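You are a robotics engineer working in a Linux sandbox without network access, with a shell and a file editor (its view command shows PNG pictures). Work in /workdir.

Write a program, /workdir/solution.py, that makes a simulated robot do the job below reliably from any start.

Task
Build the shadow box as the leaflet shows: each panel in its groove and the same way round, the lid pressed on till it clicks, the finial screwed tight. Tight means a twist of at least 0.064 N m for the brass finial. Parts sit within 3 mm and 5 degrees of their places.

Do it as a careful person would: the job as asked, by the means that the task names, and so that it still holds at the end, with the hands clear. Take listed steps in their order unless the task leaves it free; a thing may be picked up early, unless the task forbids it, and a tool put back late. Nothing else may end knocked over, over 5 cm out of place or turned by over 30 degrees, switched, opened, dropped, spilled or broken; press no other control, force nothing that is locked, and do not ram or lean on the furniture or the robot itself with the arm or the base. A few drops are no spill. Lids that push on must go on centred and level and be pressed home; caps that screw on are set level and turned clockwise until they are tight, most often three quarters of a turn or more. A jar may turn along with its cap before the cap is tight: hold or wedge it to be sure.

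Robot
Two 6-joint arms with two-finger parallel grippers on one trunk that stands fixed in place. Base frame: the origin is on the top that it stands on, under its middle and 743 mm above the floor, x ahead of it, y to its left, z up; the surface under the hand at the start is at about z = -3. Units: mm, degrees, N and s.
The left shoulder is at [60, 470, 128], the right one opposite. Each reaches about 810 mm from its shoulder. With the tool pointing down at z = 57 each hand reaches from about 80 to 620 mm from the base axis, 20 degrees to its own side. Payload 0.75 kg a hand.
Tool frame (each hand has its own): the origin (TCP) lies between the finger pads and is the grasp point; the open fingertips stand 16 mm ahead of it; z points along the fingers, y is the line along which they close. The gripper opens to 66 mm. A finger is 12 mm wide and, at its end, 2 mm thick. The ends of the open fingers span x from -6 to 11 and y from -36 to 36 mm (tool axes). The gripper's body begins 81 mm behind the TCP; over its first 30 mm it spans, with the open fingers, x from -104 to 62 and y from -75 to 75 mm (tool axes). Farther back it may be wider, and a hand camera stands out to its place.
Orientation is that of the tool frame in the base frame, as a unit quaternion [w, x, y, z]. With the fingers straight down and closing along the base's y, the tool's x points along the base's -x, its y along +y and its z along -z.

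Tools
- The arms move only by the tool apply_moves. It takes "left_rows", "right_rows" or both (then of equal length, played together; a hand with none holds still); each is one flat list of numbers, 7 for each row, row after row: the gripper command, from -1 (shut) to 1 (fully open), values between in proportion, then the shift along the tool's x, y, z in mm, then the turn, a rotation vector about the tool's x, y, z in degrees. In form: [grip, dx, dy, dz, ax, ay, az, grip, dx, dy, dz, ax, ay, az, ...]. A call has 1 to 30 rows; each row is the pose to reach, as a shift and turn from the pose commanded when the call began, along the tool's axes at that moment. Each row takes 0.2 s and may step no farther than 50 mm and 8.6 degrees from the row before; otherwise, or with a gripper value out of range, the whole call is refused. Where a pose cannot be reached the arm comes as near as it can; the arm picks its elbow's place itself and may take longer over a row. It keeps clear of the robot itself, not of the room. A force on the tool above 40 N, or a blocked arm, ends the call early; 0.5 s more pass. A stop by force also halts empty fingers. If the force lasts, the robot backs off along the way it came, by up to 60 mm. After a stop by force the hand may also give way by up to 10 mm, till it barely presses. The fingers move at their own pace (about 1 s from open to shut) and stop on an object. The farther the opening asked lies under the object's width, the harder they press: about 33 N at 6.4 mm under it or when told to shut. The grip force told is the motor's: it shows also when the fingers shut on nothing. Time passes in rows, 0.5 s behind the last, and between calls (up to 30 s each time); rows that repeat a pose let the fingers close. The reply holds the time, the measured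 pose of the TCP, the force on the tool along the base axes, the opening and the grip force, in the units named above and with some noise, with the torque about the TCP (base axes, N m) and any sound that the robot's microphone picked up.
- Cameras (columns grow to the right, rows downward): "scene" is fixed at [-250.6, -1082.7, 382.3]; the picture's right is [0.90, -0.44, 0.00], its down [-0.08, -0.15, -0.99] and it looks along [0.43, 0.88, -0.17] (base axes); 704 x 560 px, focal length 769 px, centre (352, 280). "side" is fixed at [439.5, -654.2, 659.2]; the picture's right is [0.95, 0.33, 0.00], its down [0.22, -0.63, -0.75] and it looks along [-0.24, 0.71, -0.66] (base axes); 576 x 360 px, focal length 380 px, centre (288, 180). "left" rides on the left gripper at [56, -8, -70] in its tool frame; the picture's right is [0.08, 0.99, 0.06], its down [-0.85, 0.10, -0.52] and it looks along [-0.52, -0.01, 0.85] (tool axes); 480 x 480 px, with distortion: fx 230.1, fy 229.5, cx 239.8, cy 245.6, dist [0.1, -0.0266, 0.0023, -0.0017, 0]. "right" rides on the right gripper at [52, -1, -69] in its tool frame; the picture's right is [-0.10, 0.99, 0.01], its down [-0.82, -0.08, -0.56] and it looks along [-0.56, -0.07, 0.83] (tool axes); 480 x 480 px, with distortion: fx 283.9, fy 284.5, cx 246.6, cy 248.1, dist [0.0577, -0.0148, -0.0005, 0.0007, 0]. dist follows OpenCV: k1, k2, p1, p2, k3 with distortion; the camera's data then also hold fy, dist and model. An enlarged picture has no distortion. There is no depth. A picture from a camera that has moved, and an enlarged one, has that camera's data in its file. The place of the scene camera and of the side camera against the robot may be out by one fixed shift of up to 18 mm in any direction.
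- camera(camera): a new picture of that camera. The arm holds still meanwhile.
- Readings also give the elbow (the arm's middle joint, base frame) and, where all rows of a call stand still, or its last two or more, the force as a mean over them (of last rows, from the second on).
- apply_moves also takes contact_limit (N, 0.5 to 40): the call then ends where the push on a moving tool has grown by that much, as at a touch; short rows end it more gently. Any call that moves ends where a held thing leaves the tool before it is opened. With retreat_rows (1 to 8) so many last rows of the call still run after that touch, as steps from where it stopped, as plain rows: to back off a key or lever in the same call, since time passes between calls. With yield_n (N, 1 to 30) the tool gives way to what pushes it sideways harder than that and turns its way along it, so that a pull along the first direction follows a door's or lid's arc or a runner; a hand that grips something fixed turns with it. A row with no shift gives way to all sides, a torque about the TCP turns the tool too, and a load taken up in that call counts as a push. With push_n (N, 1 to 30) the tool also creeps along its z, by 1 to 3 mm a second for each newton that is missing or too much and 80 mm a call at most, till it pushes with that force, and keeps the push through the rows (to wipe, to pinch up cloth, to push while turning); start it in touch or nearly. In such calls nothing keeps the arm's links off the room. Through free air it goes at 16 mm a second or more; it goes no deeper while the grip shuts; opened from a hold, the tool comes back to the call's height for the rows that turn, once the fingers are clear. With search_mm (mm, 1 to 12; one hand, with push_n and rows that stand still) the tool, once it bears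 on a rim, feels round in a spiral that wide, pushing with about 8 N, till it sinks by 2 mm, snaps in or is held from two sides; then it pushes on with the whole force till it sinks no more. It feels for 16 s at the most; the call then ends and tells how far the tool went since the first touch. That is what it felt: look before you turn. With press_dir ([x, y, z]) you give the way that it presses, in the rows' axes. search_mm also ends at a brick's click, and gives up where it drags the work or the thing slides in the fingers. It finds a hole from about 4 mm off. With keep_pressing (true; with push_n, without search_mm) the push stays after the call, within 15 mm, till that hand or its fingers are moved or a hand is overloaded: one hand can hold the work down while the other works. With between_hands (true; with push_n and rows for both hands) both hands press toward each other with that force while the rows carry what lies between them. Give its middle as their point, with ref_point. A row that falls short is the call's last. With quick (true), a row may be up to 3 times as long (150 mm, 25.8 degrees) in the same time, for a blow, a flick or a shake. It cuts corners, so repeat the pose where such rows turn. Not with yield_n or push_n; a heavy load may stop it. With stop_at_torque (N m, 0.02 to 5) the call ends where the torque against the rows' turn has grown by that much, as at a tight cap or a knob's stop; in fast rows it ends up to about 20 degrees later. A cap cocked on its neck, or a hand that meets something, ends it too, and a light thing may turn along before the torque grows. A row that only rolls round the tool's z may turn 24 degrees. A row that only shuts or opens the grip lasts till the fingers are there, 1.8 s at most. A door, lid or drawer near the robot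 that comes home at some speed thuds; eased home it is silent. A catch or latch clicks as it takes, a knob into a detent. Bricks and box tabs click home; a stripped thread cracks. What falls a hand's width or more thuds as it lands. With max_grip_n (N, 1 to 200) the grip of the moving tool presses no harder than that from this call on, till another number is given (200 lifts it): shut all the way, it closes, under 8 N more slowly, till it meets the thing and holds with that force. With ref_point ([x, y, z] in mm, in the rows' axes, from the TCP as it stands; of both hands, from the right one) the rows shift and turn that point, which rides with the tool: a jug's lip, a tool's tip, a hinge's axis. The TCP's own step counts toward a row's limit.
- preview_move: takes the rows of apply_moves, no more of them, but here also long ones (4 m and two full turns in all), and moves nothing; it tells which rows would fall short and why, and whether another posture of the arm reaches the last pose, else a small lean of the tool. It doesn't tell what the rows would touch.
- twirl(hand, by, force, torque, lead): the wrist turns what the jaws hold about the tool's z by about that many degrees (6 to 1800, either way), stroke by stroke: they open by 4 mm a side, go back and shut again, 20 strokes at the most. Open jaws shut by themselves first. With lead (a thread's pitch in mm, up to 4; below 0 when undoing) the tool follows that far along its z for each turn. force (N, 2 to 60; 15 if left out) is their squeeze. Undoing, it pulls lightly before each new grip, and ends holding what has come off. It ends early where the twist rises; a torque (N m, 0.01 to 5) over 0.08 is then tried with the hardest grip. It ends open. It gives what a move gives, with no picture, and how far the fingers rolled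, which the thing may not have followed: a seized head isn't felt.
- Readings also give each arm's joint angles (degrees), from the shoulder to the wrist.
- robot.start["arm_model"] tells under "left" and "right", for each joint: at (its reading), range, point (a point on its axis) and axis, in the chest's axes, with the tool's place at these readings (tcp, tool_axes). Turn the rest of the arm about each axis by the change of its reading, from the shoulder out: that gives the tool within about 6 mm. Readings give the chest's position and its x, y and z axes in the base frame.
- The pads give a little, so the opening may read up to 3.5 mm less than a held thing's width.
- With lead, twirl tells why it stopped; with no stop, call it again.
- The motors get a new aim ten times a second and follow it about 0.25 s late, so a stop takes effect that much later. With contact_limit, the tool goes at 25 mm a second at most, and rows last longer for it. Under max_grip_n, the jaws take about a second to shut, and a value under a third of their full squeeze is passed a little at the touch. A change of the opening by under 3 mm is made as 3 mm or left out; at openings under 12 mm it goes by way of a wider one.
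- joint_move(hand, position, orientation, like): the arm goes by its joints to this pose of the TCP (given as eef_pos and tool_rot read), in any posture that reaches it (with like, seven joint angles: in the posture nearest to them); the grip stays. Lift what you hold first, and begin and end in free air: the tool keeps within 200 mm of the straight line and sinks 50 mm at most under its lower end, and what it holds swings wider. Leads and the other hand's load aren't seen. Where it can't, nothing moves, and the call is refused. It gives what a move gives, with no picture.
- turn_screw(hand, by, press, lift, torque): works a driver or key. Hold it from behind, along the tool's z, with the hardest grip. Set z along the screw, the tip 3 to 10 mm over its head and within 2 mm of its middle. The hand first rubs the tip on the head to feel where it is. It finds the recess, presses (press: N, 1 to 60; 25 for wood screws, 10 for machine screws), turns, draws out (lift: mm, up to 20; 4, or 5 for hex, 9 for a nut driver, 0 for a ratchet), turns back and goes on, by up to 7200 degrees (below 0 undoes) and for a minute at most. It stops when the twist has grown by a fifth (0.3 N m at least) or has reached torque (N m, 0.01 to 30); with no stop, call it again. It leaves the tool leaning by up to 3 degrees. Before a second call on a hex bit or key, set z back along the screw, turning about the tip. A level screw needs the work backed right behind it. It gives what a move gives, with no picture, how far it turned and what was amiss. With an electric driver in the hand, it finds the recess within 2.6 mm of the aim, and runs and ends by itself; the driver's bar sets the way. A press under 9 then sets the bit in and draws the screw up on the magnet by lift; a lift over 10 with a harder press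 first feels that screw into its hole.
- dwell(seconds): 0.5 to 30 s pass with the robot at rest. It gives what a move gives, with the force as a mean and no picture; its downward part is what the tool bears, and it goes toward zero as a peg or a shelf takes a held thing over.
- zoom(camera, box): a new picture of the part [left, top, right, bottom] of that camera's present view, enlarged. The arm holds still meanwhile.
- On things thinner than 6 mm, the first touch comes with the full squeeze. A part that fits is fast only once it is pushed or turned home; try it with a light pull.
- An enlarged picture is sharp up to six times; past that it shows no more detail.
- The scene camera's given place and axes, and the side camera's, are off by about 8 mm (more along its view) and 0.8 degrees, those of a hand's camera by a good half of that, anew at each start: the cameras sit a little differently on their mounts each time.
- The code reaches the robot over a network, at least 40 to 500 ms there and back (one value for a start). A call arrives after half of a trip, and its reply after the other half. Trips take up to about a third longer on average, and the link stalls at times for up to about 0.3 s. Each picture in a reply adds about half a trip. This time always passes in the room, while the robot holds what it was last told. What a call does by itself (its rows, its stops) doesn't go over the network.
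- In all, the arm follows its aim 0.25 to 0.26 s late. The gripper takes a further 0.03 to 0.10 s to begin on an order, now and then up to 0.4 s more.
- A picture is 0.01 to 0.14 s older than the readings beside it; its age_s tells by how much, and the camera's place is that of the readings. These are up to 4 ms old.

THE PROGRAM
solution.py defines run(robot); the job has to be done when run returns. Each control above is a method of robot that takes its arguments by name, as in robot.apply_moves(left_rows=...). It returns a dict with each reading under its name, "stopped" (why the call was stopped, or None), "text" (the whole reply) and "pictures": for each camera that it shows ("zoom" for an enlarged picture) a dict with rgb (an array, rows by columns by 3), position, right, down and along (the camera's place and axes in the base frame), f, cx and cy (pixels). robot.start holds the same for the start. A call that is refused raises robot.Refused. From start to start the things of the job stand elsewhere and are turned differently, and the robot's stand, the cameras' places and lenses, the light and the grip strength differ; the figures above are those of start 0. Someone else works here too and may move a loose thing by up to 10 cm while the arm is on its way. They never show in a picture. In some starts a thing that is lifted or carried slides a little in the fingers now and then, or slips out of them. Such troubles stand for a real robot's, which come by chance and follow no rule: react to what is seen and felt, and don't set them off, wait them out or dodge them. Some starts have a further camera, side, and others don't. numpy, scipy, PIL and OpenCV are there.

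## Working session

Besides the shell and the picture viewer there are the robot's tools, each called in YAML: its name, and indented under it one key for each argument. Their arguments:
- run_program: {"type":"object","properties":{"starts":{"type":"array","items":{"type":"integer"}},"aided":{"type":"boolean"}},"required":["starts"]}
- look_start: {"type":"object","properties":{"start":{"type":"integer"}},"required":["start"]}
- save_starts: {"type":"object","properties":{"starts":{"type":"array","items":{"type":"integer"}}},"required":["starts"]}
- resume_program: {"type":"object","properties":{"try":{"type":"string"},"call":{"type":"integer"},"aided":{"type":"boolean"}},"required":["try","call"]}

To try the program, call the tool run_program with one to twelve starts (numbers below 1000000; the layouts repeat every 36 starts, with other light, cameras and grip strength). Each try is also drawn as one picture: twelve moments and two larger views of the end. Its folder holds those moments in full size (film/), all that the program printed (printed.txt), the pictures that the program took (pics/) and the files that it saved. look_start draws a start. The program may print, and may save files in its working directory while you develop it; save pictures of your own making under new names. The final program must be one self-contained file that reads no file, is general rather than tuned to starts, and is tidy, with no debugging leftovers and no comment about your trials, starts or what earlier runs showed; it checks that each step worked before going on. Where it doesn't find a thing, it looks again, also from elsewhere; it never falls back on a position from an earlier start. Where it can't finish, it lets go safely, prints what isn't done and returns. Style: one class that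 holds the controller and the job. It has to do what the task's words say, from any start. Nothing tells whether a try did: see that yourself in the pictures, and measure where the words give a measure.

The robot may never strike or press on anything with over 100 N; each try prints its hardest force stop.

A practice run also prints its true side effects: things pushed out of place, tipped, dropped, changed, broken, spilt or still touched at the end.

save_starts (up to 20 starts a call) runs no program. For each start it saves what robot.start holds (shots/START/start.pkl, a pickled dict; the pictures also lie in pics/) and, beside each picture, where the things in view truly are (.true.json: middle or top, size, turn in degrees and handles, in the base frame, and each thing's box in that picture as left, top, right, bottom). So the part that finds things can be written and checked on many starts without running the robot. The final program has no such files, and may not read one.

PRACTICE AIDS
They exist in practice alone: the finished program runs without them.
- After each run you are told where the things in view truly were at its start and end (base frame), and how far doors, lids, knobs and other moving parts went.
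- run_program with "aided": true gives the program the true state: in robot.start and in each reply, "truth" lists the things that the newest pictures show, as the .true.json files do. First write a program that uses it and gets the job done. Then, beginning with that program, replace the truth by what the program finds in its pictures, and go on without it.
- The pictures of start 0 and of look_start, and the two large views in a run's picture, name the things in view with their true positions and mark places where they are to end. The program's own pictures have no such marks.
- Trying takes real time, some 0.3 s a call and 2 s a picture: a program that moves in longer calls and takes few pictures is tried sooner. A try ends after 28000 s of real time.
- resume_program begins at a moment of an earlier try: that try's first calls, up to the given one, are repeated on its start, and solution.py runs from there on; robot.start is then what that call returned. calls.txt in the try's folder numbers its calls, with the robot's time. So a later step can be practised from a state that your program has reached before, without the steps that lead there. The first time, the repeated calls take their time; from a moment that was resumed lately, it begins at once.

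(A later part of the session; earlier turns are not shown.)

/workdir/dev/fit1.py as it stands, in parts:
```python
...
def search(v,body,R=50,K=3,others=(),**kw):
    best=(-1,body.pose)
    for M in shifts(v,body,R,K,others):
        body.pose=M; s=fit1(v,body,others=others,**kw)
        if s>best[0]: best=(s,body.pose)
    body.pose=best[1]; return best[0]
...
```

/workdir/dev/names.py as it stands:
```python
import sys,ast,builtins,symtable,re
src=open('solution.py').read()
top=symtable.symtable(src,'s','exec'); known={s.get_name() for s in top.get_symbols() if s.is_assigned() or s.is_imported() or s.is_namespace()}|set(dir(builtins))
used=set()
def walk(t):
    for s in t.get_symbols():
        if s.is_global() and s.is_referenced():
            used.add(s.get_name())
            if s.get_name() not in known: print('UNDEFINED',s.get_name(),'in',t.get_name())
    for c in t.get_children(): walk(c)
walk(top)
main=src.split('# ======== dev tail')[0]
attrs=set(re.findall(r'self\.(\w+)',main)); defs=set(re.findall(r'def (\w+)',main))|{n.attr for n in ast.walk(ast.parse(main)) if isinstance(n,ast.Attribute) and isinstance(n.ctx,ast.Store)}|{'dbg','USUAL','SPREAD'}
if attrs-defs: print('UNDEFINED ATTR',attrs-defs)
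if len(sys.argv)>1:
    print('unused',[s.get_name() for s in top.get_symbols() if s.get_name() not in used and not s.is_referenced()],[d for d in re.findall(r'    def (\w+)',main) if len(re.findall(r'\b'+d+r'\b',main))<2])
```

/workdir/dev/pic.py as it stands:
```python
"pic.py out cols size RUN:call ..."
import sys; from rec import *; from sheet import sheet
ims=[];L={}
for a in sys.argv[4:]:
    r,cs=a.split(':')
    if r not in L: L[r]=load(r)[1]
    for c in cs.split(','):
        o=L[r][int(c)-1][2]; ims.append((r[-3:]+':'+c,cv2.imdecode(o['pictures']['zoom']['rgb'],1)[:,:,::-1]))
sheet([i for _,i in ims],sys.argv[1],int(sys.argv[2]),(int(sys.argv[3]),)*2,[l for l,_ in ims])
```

```bash
cd /workdir && cat > v/u.py <<'E'
import glob,re
for f in sorted(glob.glob('runs/030_*/log.txt')+glob.glob('runs/04[26]_*/log.txt')):
    L=[l for l in open(f) if re.search(r'\] (mark|low) |finial \d|> fit_finial',l)]
    for i,l in enumerate(L):
        if '] low' in l and i+2<len(L):
            g=lambda l:re.sub(r'\s+',' ',re.findall(r'\[(.*?)\]',l)[1])
            sc=[x for x in L[:i] if 'scale' in x][-1].split()[-1]
            print(f[-11:-8],l.split()[0][1:],sc[:4],'hov',g(L[i-1]),'| low',g(l),'| seen',g(L[i+2]))
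E
python v/u.py; ./py dev/pic.py v/a.png 4 340 046_start181:1078,1141 046_start182:1438,1506
```

```text
120 499 0.95 hov  0.4 -0.5 9.5 | low -0. 0.3 5.  | seen -0.7 0.9 4.6
123 519 0.94 hov  0.3 -0.6 7.4 | low  0. -0.3 4.8 | seen -0.1 -0.4 4.5
125 464 1.06 hov  0.3 -0.1 9.4 | low 0.6 0.1 5.6 | seen  0.7 -0.2 6. 
125 518 1.06 hov 0.4 0.4 7.9 | low 0.2 0.4 5.7 | seen -0.3 -0.5 5.8
125 573 1.06 hov  0.5 -0.5 8.8 | low -0.3 -0.6 5.7 | seen -0.4 -0.2 5.9
125 633 1.06 hov -0.1 -0.2 8.7 | low -0. 0.4 8.5 | seen -0.6 2.7 8.4
125 689 1.06 hov -0.1 -0. 10.6 | low -0.4 -0.2 5.7 | seen -0.3 -0.4 5.7
126 530 1.01 hov -0.3 -0.4 10.8 | low 0.5 0.6 4.5 | seen -0.7 0. 1.4 0.1 -0.7 0.1
126 587 1.01 hov 0.2 0.2 8.4 | low -0.3 -0. 4.6 | seen -0.5 -0.2 1. 0.3 -0.6 0. 
126 646 1.01 hov 0.4 0.3 8.3 | low 0.1 1.2 4.3 | seen  0.7 0.2 1.6 -0.1 0.8 -0.4
126 701 1.01 hov 0.4 0.3 9.4 | low -0.2 0.7 4.3 | seen 0.4 0.3 4.6
127 529 0.98 hov 0.4 0.4 9.3 | low -0.1 0.5 4.8 | seen -0.3 0.6 4.6
128 509 1.02 hov 0.2 0. 9.5 | low -0. 0.1 7.3 | seen -0.1 0.4 7. 
128 564 1.02 hov 0.1 0.6 8.  | low -0.2 0.3 7.6 | seen -0. -0. 5.6
128 624 1.02 hov -0.1 -0.1 7.2 | low -0.6 -0.8 4.1 | seen -0.4 -0.3 4.4
129 681 0.93 hov -0.1 0.2 10.7 | low -0. 0. 4.4 | seen -0.4 -0.1 4.1
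130 504 1.05 hov -0.6 -0.2 10.  | low -0.4 -0.4 4.5 | seen -0.1 -0.1 4.4
176 1070 0.99 hov -0.5 0.5 7.8 | low 0.1 0.1 4.6 | seen -0.6 1.6 4.3
180 1030 0.95 hov -0.4 -0. 10.8 | low -0.2 0.4 4.1 | seen 0.3 0.2 4.2
181 1076 0.92 hov -0.1 -0.1 7.2 | low -0.1 -0.3 7.2 | seen -0.7 -2.7 7.1
181 1139 0.92 hov -0. 0.4 9.  | low  0.1 -0.1 6.5 | seen -0. 0.5 4. 
182 1436 0.93 hov -0.2 -0.3 9.6 | low -0. -0.8 7.3 | seen -0.5 -1.3 7.4
182 1504 0.93 hov -0.3 0.1 9.  | low 0.3 0.9 4.5 | seen -0.3 0.7 4.2
```

View /workdir/v/a.png

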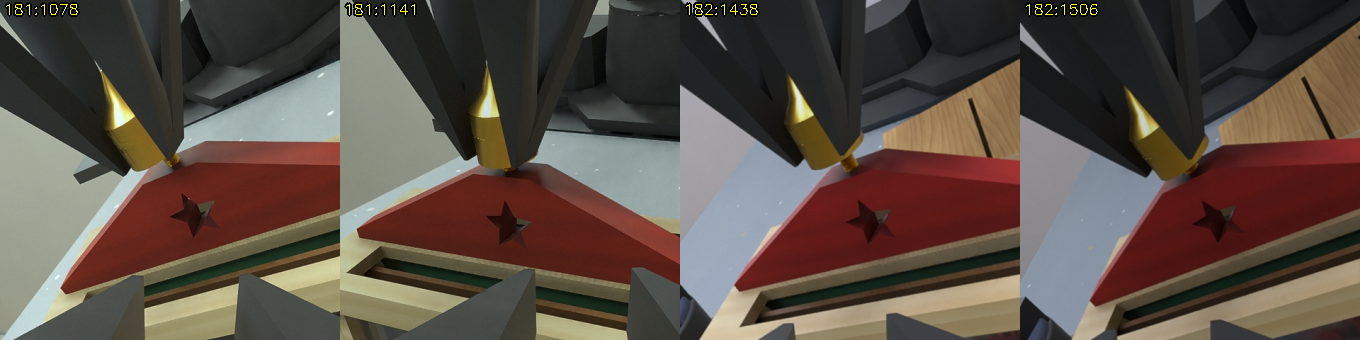

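```bash
cd /workdir && wc -l src/*.py && cat src/h_top.py
```

```text
   160 src/a_geometry.py
   158 src/b_shapes.py
   165 src/c_vision.py
   355 src/d_estimate.py
   269 src/e_motion.py
   350 src/f_job.py
   277 src/g_fallen.py
   217 src/h_top.py
    69 src/i_run.py
  2020 total
    # ------------------------------------------------------------------------------------ the lid

    def take_lid(self):
        """Lifts the lid by the middle of its gable."""
        lid = self.lid
        arm = self.nearest_arm(self.middle(lid))
        tilt, flip = grid((0, -12, 12, -24, 24), (0, 180))
        grasps = shift(z=27 * self.scale) @ ry(tilt) @ rz(flip) @ DOWN @ shift(-2, 0, -8)
        tools = self.where(lid) @ grasps
        gaps = np.min([self.ease(arm, poses, [lid]) for poses in (tools, tools @ shift(z=-80), shift(z=60) @ tools)], 0)
        cost = 3 * np.maximum(12 - gaps, 0) + np.abs(tilt) + np.abs(solve_joints(arm.shoulder, tools)[:, 5]) / 60
        self.pick(arm, lid, grasps[self.varied(cost).argmin()], 12, 34, 60)

    def fit_lid(self):
        """Sets the lid over the case's rim and presses harder and harder till it clicks."""
        case, lid = self.case, self.lid
        if not self.holder(lid):
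            self.take_lid()
        arm = self.holder(lid)
        watcher = self.other(arm)
        seats = self.on(case, z=CASE_TOP) @ rz([0, 180])
        flip = rz(180 * np.abs(solve_joints(arm.shoulder, self.tool_for(lid, seats))[:, 5]).argmin())

        def over(height):
            return self.tool_for(lid, self.on(case, z=LID_SEAT + height) @ flip)

        self.travel(arm, over(27))
        self.renew(case, lid)
        for yaw in -35, 35:
            self.measure(self.watch(watcher, 115, yaw, 22, 250, 125), lid, case)
        self.hover(arm, over(11), 35, (0.6, 0.6, 1.5, 0.25))
        self.clicks = 0
        self.slide(arm, over(-1), pace=3)
        for force in 8, 16, 23, 29, 34:
            self.bear_down(arm, force)
            self.dbg('pressed', self.lid_gap(), np.array(self.readings[arm.name + '_wrist_force']))
            if self.clicks:
                break
            if self.lid_gap() > 5:
                raise RuntimeError('the lid did not go over the rim')
        else:
            raise RuntimeError('the lid does not click')
        lid.seat = 0, 0, LID_SEAT

    def lid_gap(self):
        """How far the lid's highest corner is over its seat."""
        corners = apply(self.placing(self.lid), box(both(CASE_OUTER), both(CASE_DEPTH), [0]))
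        return corners[:, 2].max() - self.on(self.case, z=LID_SEAT)[2, 3]

    def check_lid(self):
        """Lets go of the lid, and looks whether it is down all round."""
        arm = self.closest_hand(self.lid)
        if self.held(arm):
            self.relax(arm)
            self.let_go(arm, 30)
        self.renew(self.case, self.lid)
        self.measure(self.watch(self.other(arm), 100, 35 * arm.side, 22, 250, 125), self.lid, self.case)
        self.dbg('seat', self.lid_gap())
        if self.lid_gap() > 3:
            raise RuntimeError('the lid is not down all round')

    # ------------------------------------------------------------------------------------ the finial

    def stand_finial(self):
        """Takes the lying finial with the hand leaning toward its point, and sets it down leaning the other way.

        Where the hand has no room to lean enough, the finial is only laid down where it has.
        """
        finial = self.finial
        arm = self.nearest_arm(self.middle(finial))
        self.park(self.other(arm))
        self.grip(arm, 34)
        pose = self.where(finial)
        self.suppose(finial, shift(*pose[:3, 3]) @ rz(heading(pose @ ry(-90))) @ ry(lean(pose)), 1, 1)

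        def holds(slant, flip, sideways=0):
            return rz(sideways) @ ry(-slant) @ rz(flip) @ DOWN @ shift(-4, 0, -8.5)

        def roomy(tools):
            gaps = [self.ease(arm, poses, [finial]) - need for poses, need in (
                (tools, 0), (tools @ shift(z=-25), 13), (tools @ shift(z=-80), 18), (shift(z=45) @ tools, 18))]
            return np.min(gaps + [38 - lean(tools @ DOWN)], 0)

        slant, flip, sideways = grid(np.arange(30, 121, 6), (0, 180), (0, -10, 10))
        grasps = holds(slant, flip, sideways)
        tools = self.where(finial) @ grasps
        best = self.varied(np.maximum(slant, 50) + np.abs(sideways) + 20 * np.maximum(-roomy(tools), 0)
                           + 0.1 * lean(tools @ DOWN)).argmin()
        tilt = slant[best] - 35 if slant[best] < 62 else 90
        height = self.scale * (FINIAL_FOOT * np.cos(np.radians(tilt)) + FINIAL_RADIUS * abs(np.sin(np.radians(tilt))))
        x, y, yaw = grid(np.arange(100, 451, 25), arm.side * np.arange(130, 481, 25), np.arange(0, 360, 30))
        places = shift(x, y, self.table + height) @ rz(yaw)
        afterwards = holds(0, 0) if tilt < 90 else ry(90) @ holds(54, 0)
        cost = (20 * np.maximum(-np.minimum(roomy(places @ ry(tilt) @ grasps[best]), roomy(places @ afterwards)), 0)
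                + np.maximum(70 - self.room(places[:, :3, 3], [finial]), 0)
                + np.abs(norm(places[:, :2, 3] - arm.shoulder[:2], axis=1) - 320) / 10
                + np.abs(solve_joints(arm.shoulder, places @ ry(tilt) @ grasps[best])[:, 3]) / 10)
        place = places[cost.argmin()] @ ry(tilt)
        self.dbg('plan', slant[best], flip[best], sideways[best], roomy(self.where(finial) @ grasps)[best], place[:3, 3], cost.min())
        self.pick(arm, finial, grasps[best], 2 * FINIAL_RADIUS, 34, 45)
        self.set_down(arm, place)
        self.find(finial)

    def take_finial(self):
        """Stands the finial up, and lifts it from above by its barrel."""
        finial = self.finial
        for _ in range(4):
            if lean(self.where(finial)) > 15:
                self.stand_finial()
        if lean(self.where(finial)) > 15:
            raise RuntimeError('the finial does not stand')
        arm = self.nearest_arm(self.middle(finial))
        self.suppose(finial, shift(*self.where(finial)[:3, 3]), 1, 0.1)
        grasps = rz(np.arange(0, 360, 20)) @ DOWN @ shift(z=-10)
        tools = self.where(finial) @ grasps
        cost = np.abs(solve_joints(arm.shoulder, tools)[:, 5]) / 60 + sum(
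            np.maximum(20 - self.ease(arm, tools @ shift(z=-back), [finial]), 0) for back in (0, 20, 80))
        self.pick(arm, finial, grasps[self.varied(cost).argmin()], 2 * FINIAL_RADIUS, 34, 45)

    def over_stud(self, arm, height):
        """The upright tool at a height over the gable, rolled back as far as a stroke begins."""
        tool = shift(z=height) @ shift(*self.on(self.lid, z=GABLE_TOP)[:3, 3]) @ DOWN
        return tool @ rz(-STROKE - solve_joints(arm.shoulder, tool)[5])

    def fit_finial(self):
        """Sets the finial on the stud."""
        lid, finial = self.lid, self.finial
        if not self.holder(finial):
            self.take_finial()
        arm = self.holder(finial)
        watcher = self.other(arm)

        def over(height):
            return self.over_stud(arm, height) @ shift(*-apply(finial.spot.pose, (0, 0, -FINIAL_FOOT * self.scale)))

        self.travel(arm, over(25))
        self.renew(finial, lid)
        for yaw in -35, 35:
            self.measure(self.watch(watcher, CASE_TOP + 45, yaw * arm.side, 20, 220, 70), lid, finial)
        self.hover(arm, over(9), 18, (0.5, 0.5, 1.5, 9))
        self.dbg('mark', self.finial_foot())
        self.slide(arm, over(2), pace=2)
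        self.bear_down(arm, 6)
        self.dbg('low', self.finial_foot())
        self.renew(finial, lid)
        self.measure(self.snap(watcher, self.on(lid, z=45)[:3, 3], 50), lid, finial)
        self.dbg('mark', self.finial_foot())
        if (np.abs(self.finial_foot()) > (3, 3, 5.4 * self.scale)).any():
            raise RuntimeError('the finial did not go onto the stud')
        finial.seat = 0, 0, LID_SEAT + GABLE_TOP + FINIAL_FOOT

    def finial_foot(self):
        """Where the finial's foot is, from the foot of the stud."""
        return (inv(self.on(self.lid, z=GABLE_TOP)) @ self.on(self.finial, z=-FINIAL_FOOT))[:3, 3]

    def stroke(self, arm):
        """Turns the finial as far as the wrist goes, and tells whether it is tight.

        The hand presses the box onto the table meanwhile, so that it can't turn along.
        """
        tight = False
        while not tight and arm.aim[5] < STROKE - 10:
            self.bear_down(arm, 9)
            try:
                self.twists.append(self.roll(arm, min(107, STROKE - arm.aim[5]), stop_at_torque=1.5 * TIGHT))
                self.dbg('rolled', self.twists[-1], np.array(self.readings[arm.name + '_wrist_force']), self.posture(arm).tool[:3, 3])
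                if self.twists[-1] < np.median(self.twists) + 0.75 * TIGHT:
                    continue
            except RuntimeError as stop:
                if 'torque' not in str(stop):
                    raise
                self.bear_down(arm, 9)
            # A stop springs back a little, so the last degrees are turned one by one.
            extra = [0, 0]
            while not tight and len(extra) < 14:
                extra.append(self.roll(arm, 1.2) - np.median(self.twists))
                tight = np.mean(extra[-3:]) > 1.5 * TIGHT
            self.dbg('snug', np.array(extra) * 100, np.array(self.readings[arm.name + '_wrist_force']))
        self.relax(arm)
        return tight

    def screw_finial(self):
        """Turns the finial till it is tight, with the fingers centred on it anew for each stroke."""
        lid = self.lid
        arm = self.closest_hand(lid)
        watcher = self.other(arm)
        if not self.held(arm):
            self.grip(arm, 34)
            self.travel(arm, self.over_stud(arm, 70))
            self.renew(lid)
            for yaw in -35, 35:
                self.measure(self.watch(watcher, CASE_TOP + 45, yaw * arm.side, 20, 220, 100), lid)
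        for _ in range(12):
            if not self.held(arm):
                self.roll(arm, -STROKE - arm.aim[5], 24)
                self.renew(lid)
                self.measure(self.snap(watcher, self.on(lid, z=30)[:3, 3], 100), lid)
                self.hover(arm, self.over_stud(arm, 20.5) @ shift(-1), 10, (0.6, 0.8, 1.5, 9))
                if self.grip(arm, 0) < 13:
                    raise RuntimeError('the finial is not between the fingers')
            tight = self.stroke(arm)
            self.let_go(arm, 34, 55 if tight else 10)
            if tight:
                return
        raise RuntimeError('the finial does not get tight')

    def check_finial(self):
        """Looks whether the finial is down on the gable."""
        lid, finial = self.lid, self.finial
        watcher = self.other(self.closest_hand(lid))
        self.renew(lid)
        self.suppose(finial, self.on(lid, z=GABLE_TOP + FINIAL_FOOT), 2, 2)
        self.measure(self.watch(watcher, CASE_TOP + 45, -35 * watcher.side, 20, 220, 70), lid, finial)
        self.dbg('seat', self.finial_foot())
        if self.finial_foot()[2] > 2.5:
            raise RuntimeError('the finial is not down on the gable')
```

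```bash
cd /workdir && cat src/i_run.py && cat build.sh && cat dev/tail.py
```

```text
    # ------------------------------------------------------------------------------------ all of it

    def clear_hands(self, keep=()):
        """Takes both hands out of the work and parks them. They put down what they hold, but for the things to keep."""
        for arm in self.arms:
            thing, opening = self.held(arm), self.readings[arm.name + '_opening']
            if arm.at_work:
                self.relax(arm)
            if arm.opening == 0 and (not thing or thing.seat or opening < EMPTY):
                self.let_go(arm, min(opening + NARROW, 66), 0)
            for _ in range(6):
                if arm.at_work and self.clearance(arm, self.posture(arm).q)[0] < 15:
                    self.withdraw(arm, 25 * (UP if self.held(arm) else -self.aimed(arm)[:3, 2]))
        for arm in sorted(self.arms, key=lambda a: bool(self.held(a))):
            thing = self.held(arm)
            if thing and not any(thing is other for other in keep):
                self.set_down(arm, self.bed_for(thing) if thing.name in PANELS else thing.taken.pose)
            self.park(arm)

    def recover(self, thing):
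        """After a failure, clears the hands and finds the case and the thing at hand again."""
        self.clear_hands([*self.panels, self.lid])
        if not thing:
            return
        for part in self.things:
            if part.seat:
                part.spot = None
        if self.case.spot:
            self.renew(self.case)
        arm = self.nearest_arm(self.random.normal(size=2))
        if not (self.case.spot and self.see(self.look_at(arm, self.case, (0, 0.8 * arm.side, 1), 20), self.case)):
            self.find(self.case)
        if thing is self.case or thing.seat or self.holder(thing):
            pass
        elif thing.name in PANELS:
            self.find_again(thing)
        else:
            self.find(thing)
        for arm in self.arms:
            self.park(arm)

    def achieve(self, task, step, thing):
        """Runs a step till it works, a few times at most. Tells whether it did."""
        for self.attempt in range(10):
            try:
                if self.attempt:
                    self.recover(thing)
                step()
                return True
            except (RuntimeError, np.linalg.LinAlgError, self.robot.Refused) as trouble:
                print(f'{task}: {trouble}')
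        return False

    def run(self):
        steps = [('find the case', self.calibrate, None), ('find the parts', self.find_parts, None),
                 ('bring the case within reach', self.place_case, self.case),
                 *[(f'fit the {panel.name}', partial(self.fit_panel, panel), panel) for panel in self.panels],
                 ('press the lid on', self.fit_lid, self.lid), ('check the lid', self.check_lid, self.lid),
                 ('set the finial on', self.fit_finial, self.finial),
                 ('screw the finial tight', self.screw_finial, self.finial),
                 ('check the finial', self.check_finial, self.finial)]
        while steps and self.achieve(*steps[0]):
            steps.pop(0)
        self.achieve('clear the hands', self.clear_hands, None)
        print('Not done: ' + ', '.join(step[0] for step in steps) if steps else 'The shadow box is built.')


def run(robot):
    ShadowBoxBuilder(robot).run()
#!/bin/bash
# build.sh [clean]: concatenates src into solution.py (with the dev tail unless clean); keeps a copy under the next run number
cd /workdir; mkdir -p builds; n=$(printf %03d $((10#$(ls runs | tail -1 | cut -c1-3)+1)))
cat src/[a-y]_*.py > builds/$n.py
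if [ "$1" = clean ]; then cp builds/$n.py solution.py; else cat builds/$n.py dev/tail.py $1 > solution.py; fi
python -c "import ast;ast.parse(open('solution.py').read())" && echo built $n $(wc -l < builds/$n.py) lines
python dev/names.py


# ======== dev tail
import pickle, time, os, sys, traceback
np.set_printoptions(suppress=True,precision=1,linewidth=220)
cv2.setNumThreads(1)
class Rec:
    def __init__(s,r): s.r=r; s.start=r.start; s.Refused=r.Refused; s.f=open('rec.pkl','wb'); pickle.dump(r.start,s.f); s.n=0; s.last=r.start
    def __getattr__(s,name):
        def f(**kw):
            try: out=getattr(s.r,name)(**kw)
            except s.Refused as e: pickle.dump((name,kw,str(e)),s.f); raise
            s.n+=1; o=dict(out); o['pictures']={k:{**p,'rgb':cv2.imencode('.png',p['rgb'])[1]} for k,p in (out.get('pictures') or {}).items()}
            pickle.dump((name,kw,o),s.f); s.f.flush(); s.last=out; return out
        return f
class Dev(ShadowBoxBuilder):
    nv=0; draw_all=False; out='.'
    def dbg(s,*a):
        print(f"[{s.robot.n} t{s.readings['t']:.0f}]",*[np.array2string(x.ravel()) if isinstance(x,np.ndarray) else f'{x:.2f}' if isinstance(x,float) else x for x in a],file=s.log,flush=True)
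        if a[0]=='mark': s.save()
    def save(s):
        pickle.dump(({k:v for k,v in s.__dict__.items() if k not in('robot','log','survey','lastfit','out')},None,s.robot.start),open(f'{s.out}/state{s.robot.n}.pkl','wb'))
    def make_view(s,arm,p):
        v=super().make_view(arm,p); v.rgb=p['rgb']; s.nv+=1; v.id=s.robot.n
        for t in s.robot.last.get('truth') or []: s.truth[t['name']]=t
        return v
    def fit(s,*a,**k):
        s.lastfit=super().fit(*a,**k); return s.lastfit
    def overlay(s,v,t,pose,tag=''):
        im=v.rgb[:,:,::-1].copy(); P=s.placing(t,pose); c=visible_edges(v,t.solids,P,s.screens(v,t),6)
        for p,bd in zip(project(v,apply(P,c.points))[0],c.border): cv2.circle(im,tuple((p*8).astype(int).tolist()),7,(255,0,255) if bd else (255,0,0),-1,cv2.LINE_AA,3)
        cv2.imwrite(f'{s.out}/o{v.id:03d}_{t.name.split()[0]}{tag}.jpg',im)
    def see(s,v,t):
        before=s.expectation(v.arm,v.read,t.spot)[0]; ok=super().see(v,t); f=s.lastfit
        s.dbg('  see' if ok else '  MISS',v.id,v.arm.name[0],t.name,f.share,f.count,twist(s.expectation(v.arm,v.read,t.spot)[0],before)*[1,1,1,57,57,57],*(['misfit',s.sightings[-1].misfit] if ok else []))
        if s.draw_all or not ok: s.overlay(v,t,f.pose,'' if ok else '_x')
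        if f.share>.5:
            u=np.random.default_rng(1).integers(0,480,(3000,2)); d,p,_=cast(v,u*1.,[(t.solids,s.placing(t,f.pose))]); k=(p>=0)&(d<cast(v,u*1.,s.screens(v,t))[0])
            pickle.dump((t.name,v.id,f.share,p[k][:40],v.features[u[k,1],u[k,0]][:40]),open(s.out+'/col.pkl','ab'))
        if t.spot.holder and 'pane' in t.name:
            X,Z=np.meshgrid(np.arange(-75,75,.25),np.arange(5,-105,-.25)); u=project(v,apply(s.placing(t,f.pose),np.stack([X,0*X,Z],-1)))[0]
            cv2.imwrite(f'{s.out}/r{v.id:03d}_{t.name.split()[0]}.jpg',cv2.remap(v.rgb[:,:,::-1],u.astype(np.float32),None,cv2.INTER_CUBIC))
        return ok
    def miss(s,*a):
        m=super().miss(*a); s.trims.append(m); return m
    trims=[]
    def approach(s,*a,**k):
        s.trims=[]; r=super().approach(*a,**k); s.dbg('  approach',*s.trims); return r
    def hover(s,*a,**k):
        s.trims=[]; r=super().hover(*a,**k); s.dbg('  hover',*s.trims); return r
    def call(s,control,arm,**kw):
        try: super().call(control,arm,**kw)
        finally:
            x=[l for l in s.readings.get('text','').split('\n') if l and not l.startswith(('t:','head','left_','right_','chest','left joints','right joints','stops so'))]
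            if x: s.dbg('  TEXT',x)
    def grip(s,arm,o):
        r=super().grip(arm,o)
        if o==0: s.dbg('  grip',r)
        return r
    def locate_panel(s,p,V):
        ok=super().locate_panel(p,V); t=s.truth.get(p.name,{})
        s.dbg('located',*([s.middle(p),lean(s.where(p))] if ok else [ok]),'true',t.get('centre'),t.get('tilt')); return ok
def traced(name):
    f=getattr(ShadowBoxBuilder,name)
    def g(s,*a,**k):
        s.dbg('>',name,*[x.name for x in a if hasattr(x,'name')],'cpu',int(time.process_time()),'scale',f'{s.scale:.4f}')
        if name in ('place_case','fit_panel','fit_lid','fit_finial','recover'): s.save()
        try: return f(s,*a,**k)
        except RuntimeError as e: s.dbg('FAIL',name,str(e)); raise
    setattr(Dev,name,g)
for n in 'calibrate find_parts check_lid check_finial clear_hands find find_panels find_again pick place_case fit_panel fit_lid fit_finial stand_finial screw_finial recover drag examine hand_over take_panel'.split():
    if hasattr(ShadowBoxBuilder,n): traced(n)
def run(robot):
    B=Dev(Rec(robot)); B.log=open('log.txt','w'); B.truth={}
    try: B.run()
    except RuntimeError as e: print('ERR',e)
    finally: B.dbg('END cpu',int(time.process_time()))
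def resumed(robot,path):
    D,_,st=pickle.load(open(path,'rb')); R=Rec(robot); R.start=st; B=Dev(R); B.__dict__.update(D); B.log=open('log.txt','w'); B.at_rest=False
    R.n=int(path.split('state')[-1][:-4]); return B
def tr(s,*names):
    r=s.robot.camera(camera='scene')
    for t in r.get('truth') or []:
        if any(n in t['name'] for n in names): print('   TRUE',t['name'],t['centre'],t['yaw'],t['tilt'],t['foot_top_z'])
def st(s,arm,tag):
    print(tag,s.robot.n,'tip',apply(s.posture(arm).tool,(4.4,0,15)),'F',s.readings[arm.name+'_wrist_force'],'open',s.readings[arm.name+'_opening'])
```

```bash
cd /workdir && cat src/e_motion.py
```

```text
    # ------------------------------------------------------------------------------------ keeping clear

    def room(self, points, ignore=(), arm=None):
        """How far points are from the fixtures, the things and, if one arm is named, the other."""
        bodies = [(part, np.eye(4)) for part in FIXTURES + self.walls + self.unexplored]
        gaps = distances(points, bodies + [(t.hull, self.placing(t)) for t in self.known([*ignore, arm and self.held(arm)])])
        if arm:
            opposite = self.other(arm)
            for middle, radius in zip(*arm_balls(self.posture(opposite).frames, opposite.opening)):
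                gaps = np.minimum(gaps, norm(points - middle, axis=-1) - radius - 10)
        return gaps

    @staticmethod
    def holder(thing):
        return thing.spot and thing.spot.holder

    def held(self, arm):
        return next((thing for thing in self.things if self.holder(thing) is arm), None)

    def clearance(self, arm, q, ignore=(), tips=True):
        """The least gap round an arm and what it holds, for each row of joint angles."""
        frames = links(arm.shoulder, np.atleast_2d(q))
        points, radii = arm_balls(frames, arm.opening, tips)
        own = norm(points[:, :6, None] - points[:, None, 8:], axis=-1) - radii[:6, None] - radii[8:] + 25
        thing = self.held(arm)
        if thing:
            points = np.concatenate([points, apply(frames[5] @ self.placing(thing, thing.spot.pose), thing.skin)], 1)
            radii = np.pad(radii, (0, len(thing.skin)))
        gaps = np.minimum(self.room(points, ignore, arm), points[..., 2] - self.table) - radii
        return np.minimum(gaps.min(1), own.min((1, 2)))

    def ease(self, arm, tools, ignore=(), tips=True):
        """The clearance at each of a stack of tool poses; far below zero where the joints can't do it.

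        The robot keeps a hand off its base by the joints' readings, so the pose that these give has to be clear too.
        """
        hand, base = wire(finger_shape(arm.opening) + HAND_BODY[:2], 14), [(solid(HOUSING), shift(*arm.shoulder[:2]))]

        def as_read(q):
            return distances(apply(links(arm.shoulder, q - self.unknowns[arm.errors][:6])[5], hand), base).min(1)

        q = solve_joints(arm.shoulder, tools)
        gaps, fine = np.full(q.shape[:-1], -1e3), within_limits(q)
        if fine.any():
            gaps[fine] = np.concatenate([np.minimum(self.clearance(arm, part, ignore, tips), as_read(part) - 9)
                                         for part in np.array_split(q[fine], fine.sum() // 300 + 1)])
        return gaps

    def route(self, arm, goal):
        """Joint angles to pass on a clear way to goal. Ways grow from both ends, mostly upward, till two meet."""
        start = self.posture(arm).q
        need = min(22, *self.clearance(arm, [start, goal])) - 4

        def clear(a, b):
            return self.clearance(arm, np.linspace(a, b, int(norm((b - a) / [2, 2, 2, 3, 3, 6])) + 2)).min() >= need

        if clear(start, goal):
            return [goal]
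        trees = [[start]], [[goal]]
        for count, stride in enumerate(np.linspace(0.15, 2, 500)):
            ways, opposite = trees[count % 2], trees[1 - count % 2]
            way = ways[self.random.integers(len(ways)) * (self.random.random() < stride / 2)]
            via = way[-1] + min(stride * self.random.uniform(0.3, 1), 1) * (RAISED - way[-1]) * [0, 1, 1, 1, 1, 0]
            via = np.clip(via + stride * self.random.normal(size=6) * [10, 6, 6, 10, 10, 10], JOINT_LOW, JOINT_HIGH)
            if clear(way[-1], via):
                ways.append(way + [via])
                for rest in opposite[:1] + opposite[1:][-2:]:
                    if clear(via, rest[-1]):
                        return (rest + [via] + way[::-1] if count % 2 else way + [via] + rest[::-1])[1:]
        raise RuntimeError(f'the {arm.name} arm has no clear way')

    # ------------------------------------------------------------------------------------ moving

    def call(self, control, arm, **arguments):
        """Runs a control that moves an arm, and raises if it was stopped or fell short."""
        self.readings, self.at_rest = control(**arguments), False
        lines = self.readings['text'].splitlines()
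        self.clicks += sum(line.startswith('heard') and ('snap' in line or 'click' in line) for line in lines)
        trouble = self.readings['stopped'] or next((line for line in lines if 'out of reach' in line), None)
        if trouble:
            self.take_over(arm)
            raise RuntimeError(trouble)

    def send(self, arm, poses, **options):
        for first in range(0, len(poses), 20):
            batch = poses[first:first + 20]
            steps = inv(arm.command) @ batch
            rows = np.c_[np.full(len(steps), arm.opening / 33 - 1), steps[:, :3, 3],
                         Rotation.from_matrix(steps[:, :3, :3]).as_rotvec(degrees=True)]
            self.call(self.robot.apply_moves, arm, **{arm.name + '_rows': rows.ravel().tolist()}, **options)
            arm.command = batch[-1]

    def order(self, arm, q):
        """The joint command that brings an arm to true joint angles, given its sag and friction."""
        torques = weight_torques(links(arm.shoulder, q))
        return q - self.joint_errors(arm, torques) + SAG * torques + FRICTION * arm.way

    def take_over(self, arm):
        """Goes on from wherever a control that moves by itself has left the arm."""
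        arm.aim, arm.trim, arm.adrift = self.posture(arm).q, np.eye(4), True
        arm.command = links(arm.shoulder, self.order(arm, arm.aim))[5]

    def anchor(self, arm):
        """Makes the robot's commanded pose the one that is kept here. For free air."""
        quaternion = np.roll(Rotation.from_matrix(arm.command[:3, :3]).as_quat(), 1)
        self.call(self.robot.joint_move, arm, hand=arm.name, position=arm.command[:3, 3].tolist(),
                  orientation=quaternion.tolist(), like=self.readings[arm.name + '_joint angles'])
        arm.adrift = False

    def grip(self, arm, opening):
        """Opens or shuts the fingers, and gives the opening that they reach."""
        if opening != arm.opening:
            arm.opening = opening
            self.send(arm, np.array([arm.command] * 3))
        return self.readings[arm.name + '_opening']

    def follow(self, arm, path, pace=40.0, **options):
        """Passes through true joint angles, at pace mm a row."""
        poses = [arm.command]
        for q in path:
            arm.way, arm.aim = np.clip(arm.way + (q - arm.aim) / 0.2, -1, 1), q
            begin, order = solve_joints(arm.shoulder, poses[-1]), self.order(arm, q)
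            for count in itertools.count(2):
                leg = links(arm.shoulder, np.linspace(begin, order, count))[5]
                steps = inv(leg[:-1]) @ leg[1:]
                if norm(steps[:, :3, 3], axis=1).max() < pace and Rotation.from_matrix(
                        steps[:, :3, :3]).magnitude().max() < np.radians(min(8, pace / 3)):
                    break
            poses += list(leg[1:])
        self.send(arm, np.array(poses[1:] + poses[-1:]), **options)

    def joints_for(self, arm, tools):
        q = solve_joints(arm.shoulder, tools)
        if not within_limits(q, LEEWAY).all():
            raise RuntimeError(f'out of reach for the {arm.name} arm')
        return q

    def travel(self, arm, tool):
        """Takes the tool to a pose in free air, round whatever is in the way."""
        if arm.adrift:
            self.anchor(arm)
        arm.trim, arm.at_work = np.eye(4), False
        self.follow(arm, self.route(arm, self.joints_for(arm, tool)), 28 if self.held(arm) else 42)

    def park(self, arm):
        home = shift(240, 290 * arm.side, 330) @ DOWN
        if norm(twist(home, self.posture(arm).tool) * np.repeat([1, 200], 3)) > 30:
            self.travel(arm, home)
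            arm.adrift = True

    def aimed(self, arm):
        """The pose that the tool was last sent to."""
        return links(arm.shoulder, arm.aim)[5] @ inv(arm.trim)

    def slide(self, arm, *tools, pace=10.0, **options):
        """Takes the tool through poses in straight lines."""
        path, arm.at_work = [self.aimed(arm)], True
        for tool in tools:
            begin, step = path[-1], twist(tool, path[-1])
            path += [nudge(begin, share * step) for share in np.linspace(0, 1, int(norm(step[:3]) / 12) + 2)[1:]]
        self.follow(arm, self.joints_for(arm, np.array(path[1:]) @ arm.trim), pace, **options)

    @staticmethod
    def trim(arm, step, ahead):
        """Corrects the coming moves by step (shift along and turn about the tool's axes) at a point ahead of the TCP.

        The sideways part is left to the wrist, since the larger joints stick in small moves.
        """
        step = np.clip(step, -6, 6)
        x, y = np.degrees(step[:2] / (HAND + ahead))
        arm.trim = arm.trim @ shift(z=step[2] - HAND) @ ry(x) @ rx(-y) @ rz(step[3]) @ shift(z=HAND)

    def miss(self, arm, tool, ahead):
        """The shift along and the turn about the tool's axes that a point ahead of the TCP lacks."""
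        error = shift(z=-ahead) @ inv(self.posture(arm).tool) @ tool @ shift(z=ahead)
        return np.r_[error[:3, 3], heading(error)]

    def approach(self, arm, tools, ahead=0.0):
        """Halts at each of some poses to correct the aim."""
        for count, tool in enumerate(tools):
            self.slide(arm, tool, pace=6)
            self.trim(arm, self.miss(arm, tool, ahead) * (0.4 if count else 0.8), ahead)

    def hover(self, arm, tool, ahead, within):
        """Comes down to a pose again and again, correcting the aim, till the miss is within some bounds."""
        for count in range(8):
            self.slide(arm, tool @ shift(z=-12), tool, pace=4)
            miss = self.miss(arm, tool, ahead)
            if (np.abs(miss) < np.multiply(within, 1 + count / 8)).all():
                break
            self.trim(arm, miss * (0.5 if count else 0.8), ahead)

    def bear_down(self, arm, force):
        """Has the joints push the tool straight down on what it touches, with about that force (N)."""
        before = self.posture(arm)
        per_newton = 1e-3 * SAG * swing(*joint_axes(before.frames), before.tool[:3, 3])[2]
        for _ in range(8):
            lack = force - self.readings[arm.name + '_wrist_force'][2]
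            if lack < 1 or self.posture(arm).tool[2, 3] < before.tool[2, 3] - 7:
                break
            self.follow(arm, [arm.aim + min(lack + 1, 8) * per_newton], 3)

    def relax(self, arm):
        """Takes the load off all joints but the tool's roll."""
        arm.aim, arm.way[:5], arm.trim = np.r_[self.posture(arm).q[:5], arm.aim[5]], 0, np.eye(4)
        self.follow(arm, [arm.aim], 4)

    def roll(self, arm, degrees, pace=18, **options):
        """Turns the tool about its axis, and gives the twist that then reads against a clockwise turn."""
        self.follow(arm, [arm.aim + np.r_[0, 0, 0, 0, 0, degrees]], pace, **options)
        return self.readings[arm.name + '_wrist_torque'][2]

    # ------------------------------------------------------------------------------------ looking

    def snap(self, arm, target=None, radius=0.0):
        """A view from a hand's camera: all of it, or enlarged round a target."""
        if not self.at_rest:
            self.readings, self.at_rest = self.robot.dwell(seconds=0.5), True
        lens = self.robot.start['pictures'][arm.name]
        width = len(lens['rgb'])
        middle, half = np.full(2, width / 2), width / 2
        if target is not None:
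            local = apply(inv(self.posture(arm).camera), target)
            slopes = local[:2] / max(local[2], 1)
            half = np.clip(lens['f'] * radius / norm(local) * (1 + slopes @ slopes), 40, half)
            slopes *= 1 + lens.get('dist', [0])[0] * slopes @ slopes
            middle = np.clip(slopes * lens['f'] + (lens['cx'], lens['cy']), half, width - half)
        reply = self.robot.zoom(camera=arm.name, box=np.r_[middle - half, middle + half].astype(int).tolist())
        view = self.make_view(arm, reply['pictures']['zoom'])
        return view if arm.tone is None else self.balance(view)

    def look(self, arm, target, toward, distance, radius=1e3, past=(), fresh=False):
        """Takes a hand's camera to about a distance from a target, in about a direction, and gives its view.

        The things in past may lie in the line of sight. With fresh, postures unlike earlier ones are preferred.
        """
        count, uniform = 5000, self.random.uniform
        toward = unit(np.asarray(toward, float))
        lines = unit(toward + self.random.normal(size=(count, 3)) * uniform(0, 0.7, (count, 1)))
        far, aside = uniform(0.85, 1.35, count), uniform(-14, 14, count)
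        tools = (shift(*target) @ rz(np.degrees(np.arctan2(lines[:, 1], lines[:, 0]))) @ ry(angle(lines, UP))
                 @ shift(z=far * distance) @ DOWN @ rz(uniform(0, 360, count)) @ rx(-21) @ ry(aside) @ inv(arm.mount))
        q = solve_joints(arm.shoulder, tools)
        cost = angle(lines, toward) + 40 * np.abs(far - 1) + 0.2 * np.abs(aside)
        if fresh:
            earlier = np.array([s.read[arm.name] for s in self.sightings if s.arm is arm] + [self.posture(arm).q])
            cost -= 0.5 * norm((q[:, None] - earlier) * [1, 1, 1, 1, 1, 0.6], axis=2).min(1)
        else:
            cost += 0.03 * norm(q - self.posture(arm).q, axis=1) + 12 * (tools @ arm.mount)[:, 2, 1]
        order = np.argsort(cost)
        order = order[within_limits(q[order])]
        for batch in np.array_split(order, len(order) // 150 + 1) if len(order) else ():
            sight = target + lines[batch, None] * np.linspace(40, distance * 0.8, 7)[:, None]
            hidden = np.maximum(20 - self.room(sight, past, arm).min(1), 0)
            fine = self.clearance(arm, q[batch]) > 25
            if fine.any():
                self.travel(arm, tools[batch[fine][(cost[batch] + hidden)[fine].argmin()]])
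                return self.snap(arm, target, radius)
        raise RuntimeError(f'the {arm.name} arm has nowhere to look from')

    def look_at(self, arm, thing, toward, slack=0.0, **options):
        return self.look(arm, self.middle(thing), toward, 150 + 1.2 * thing.radius, thing.radius + 20 + slack,
                         self.things, **options)

    def nearest_arm(self, point):
        """The arm on that side of the table, unless it holds something."""
        arm = self.arms[int(point[1] < 0)]
        return self.other(arm) if self.held(arm) else arm
```

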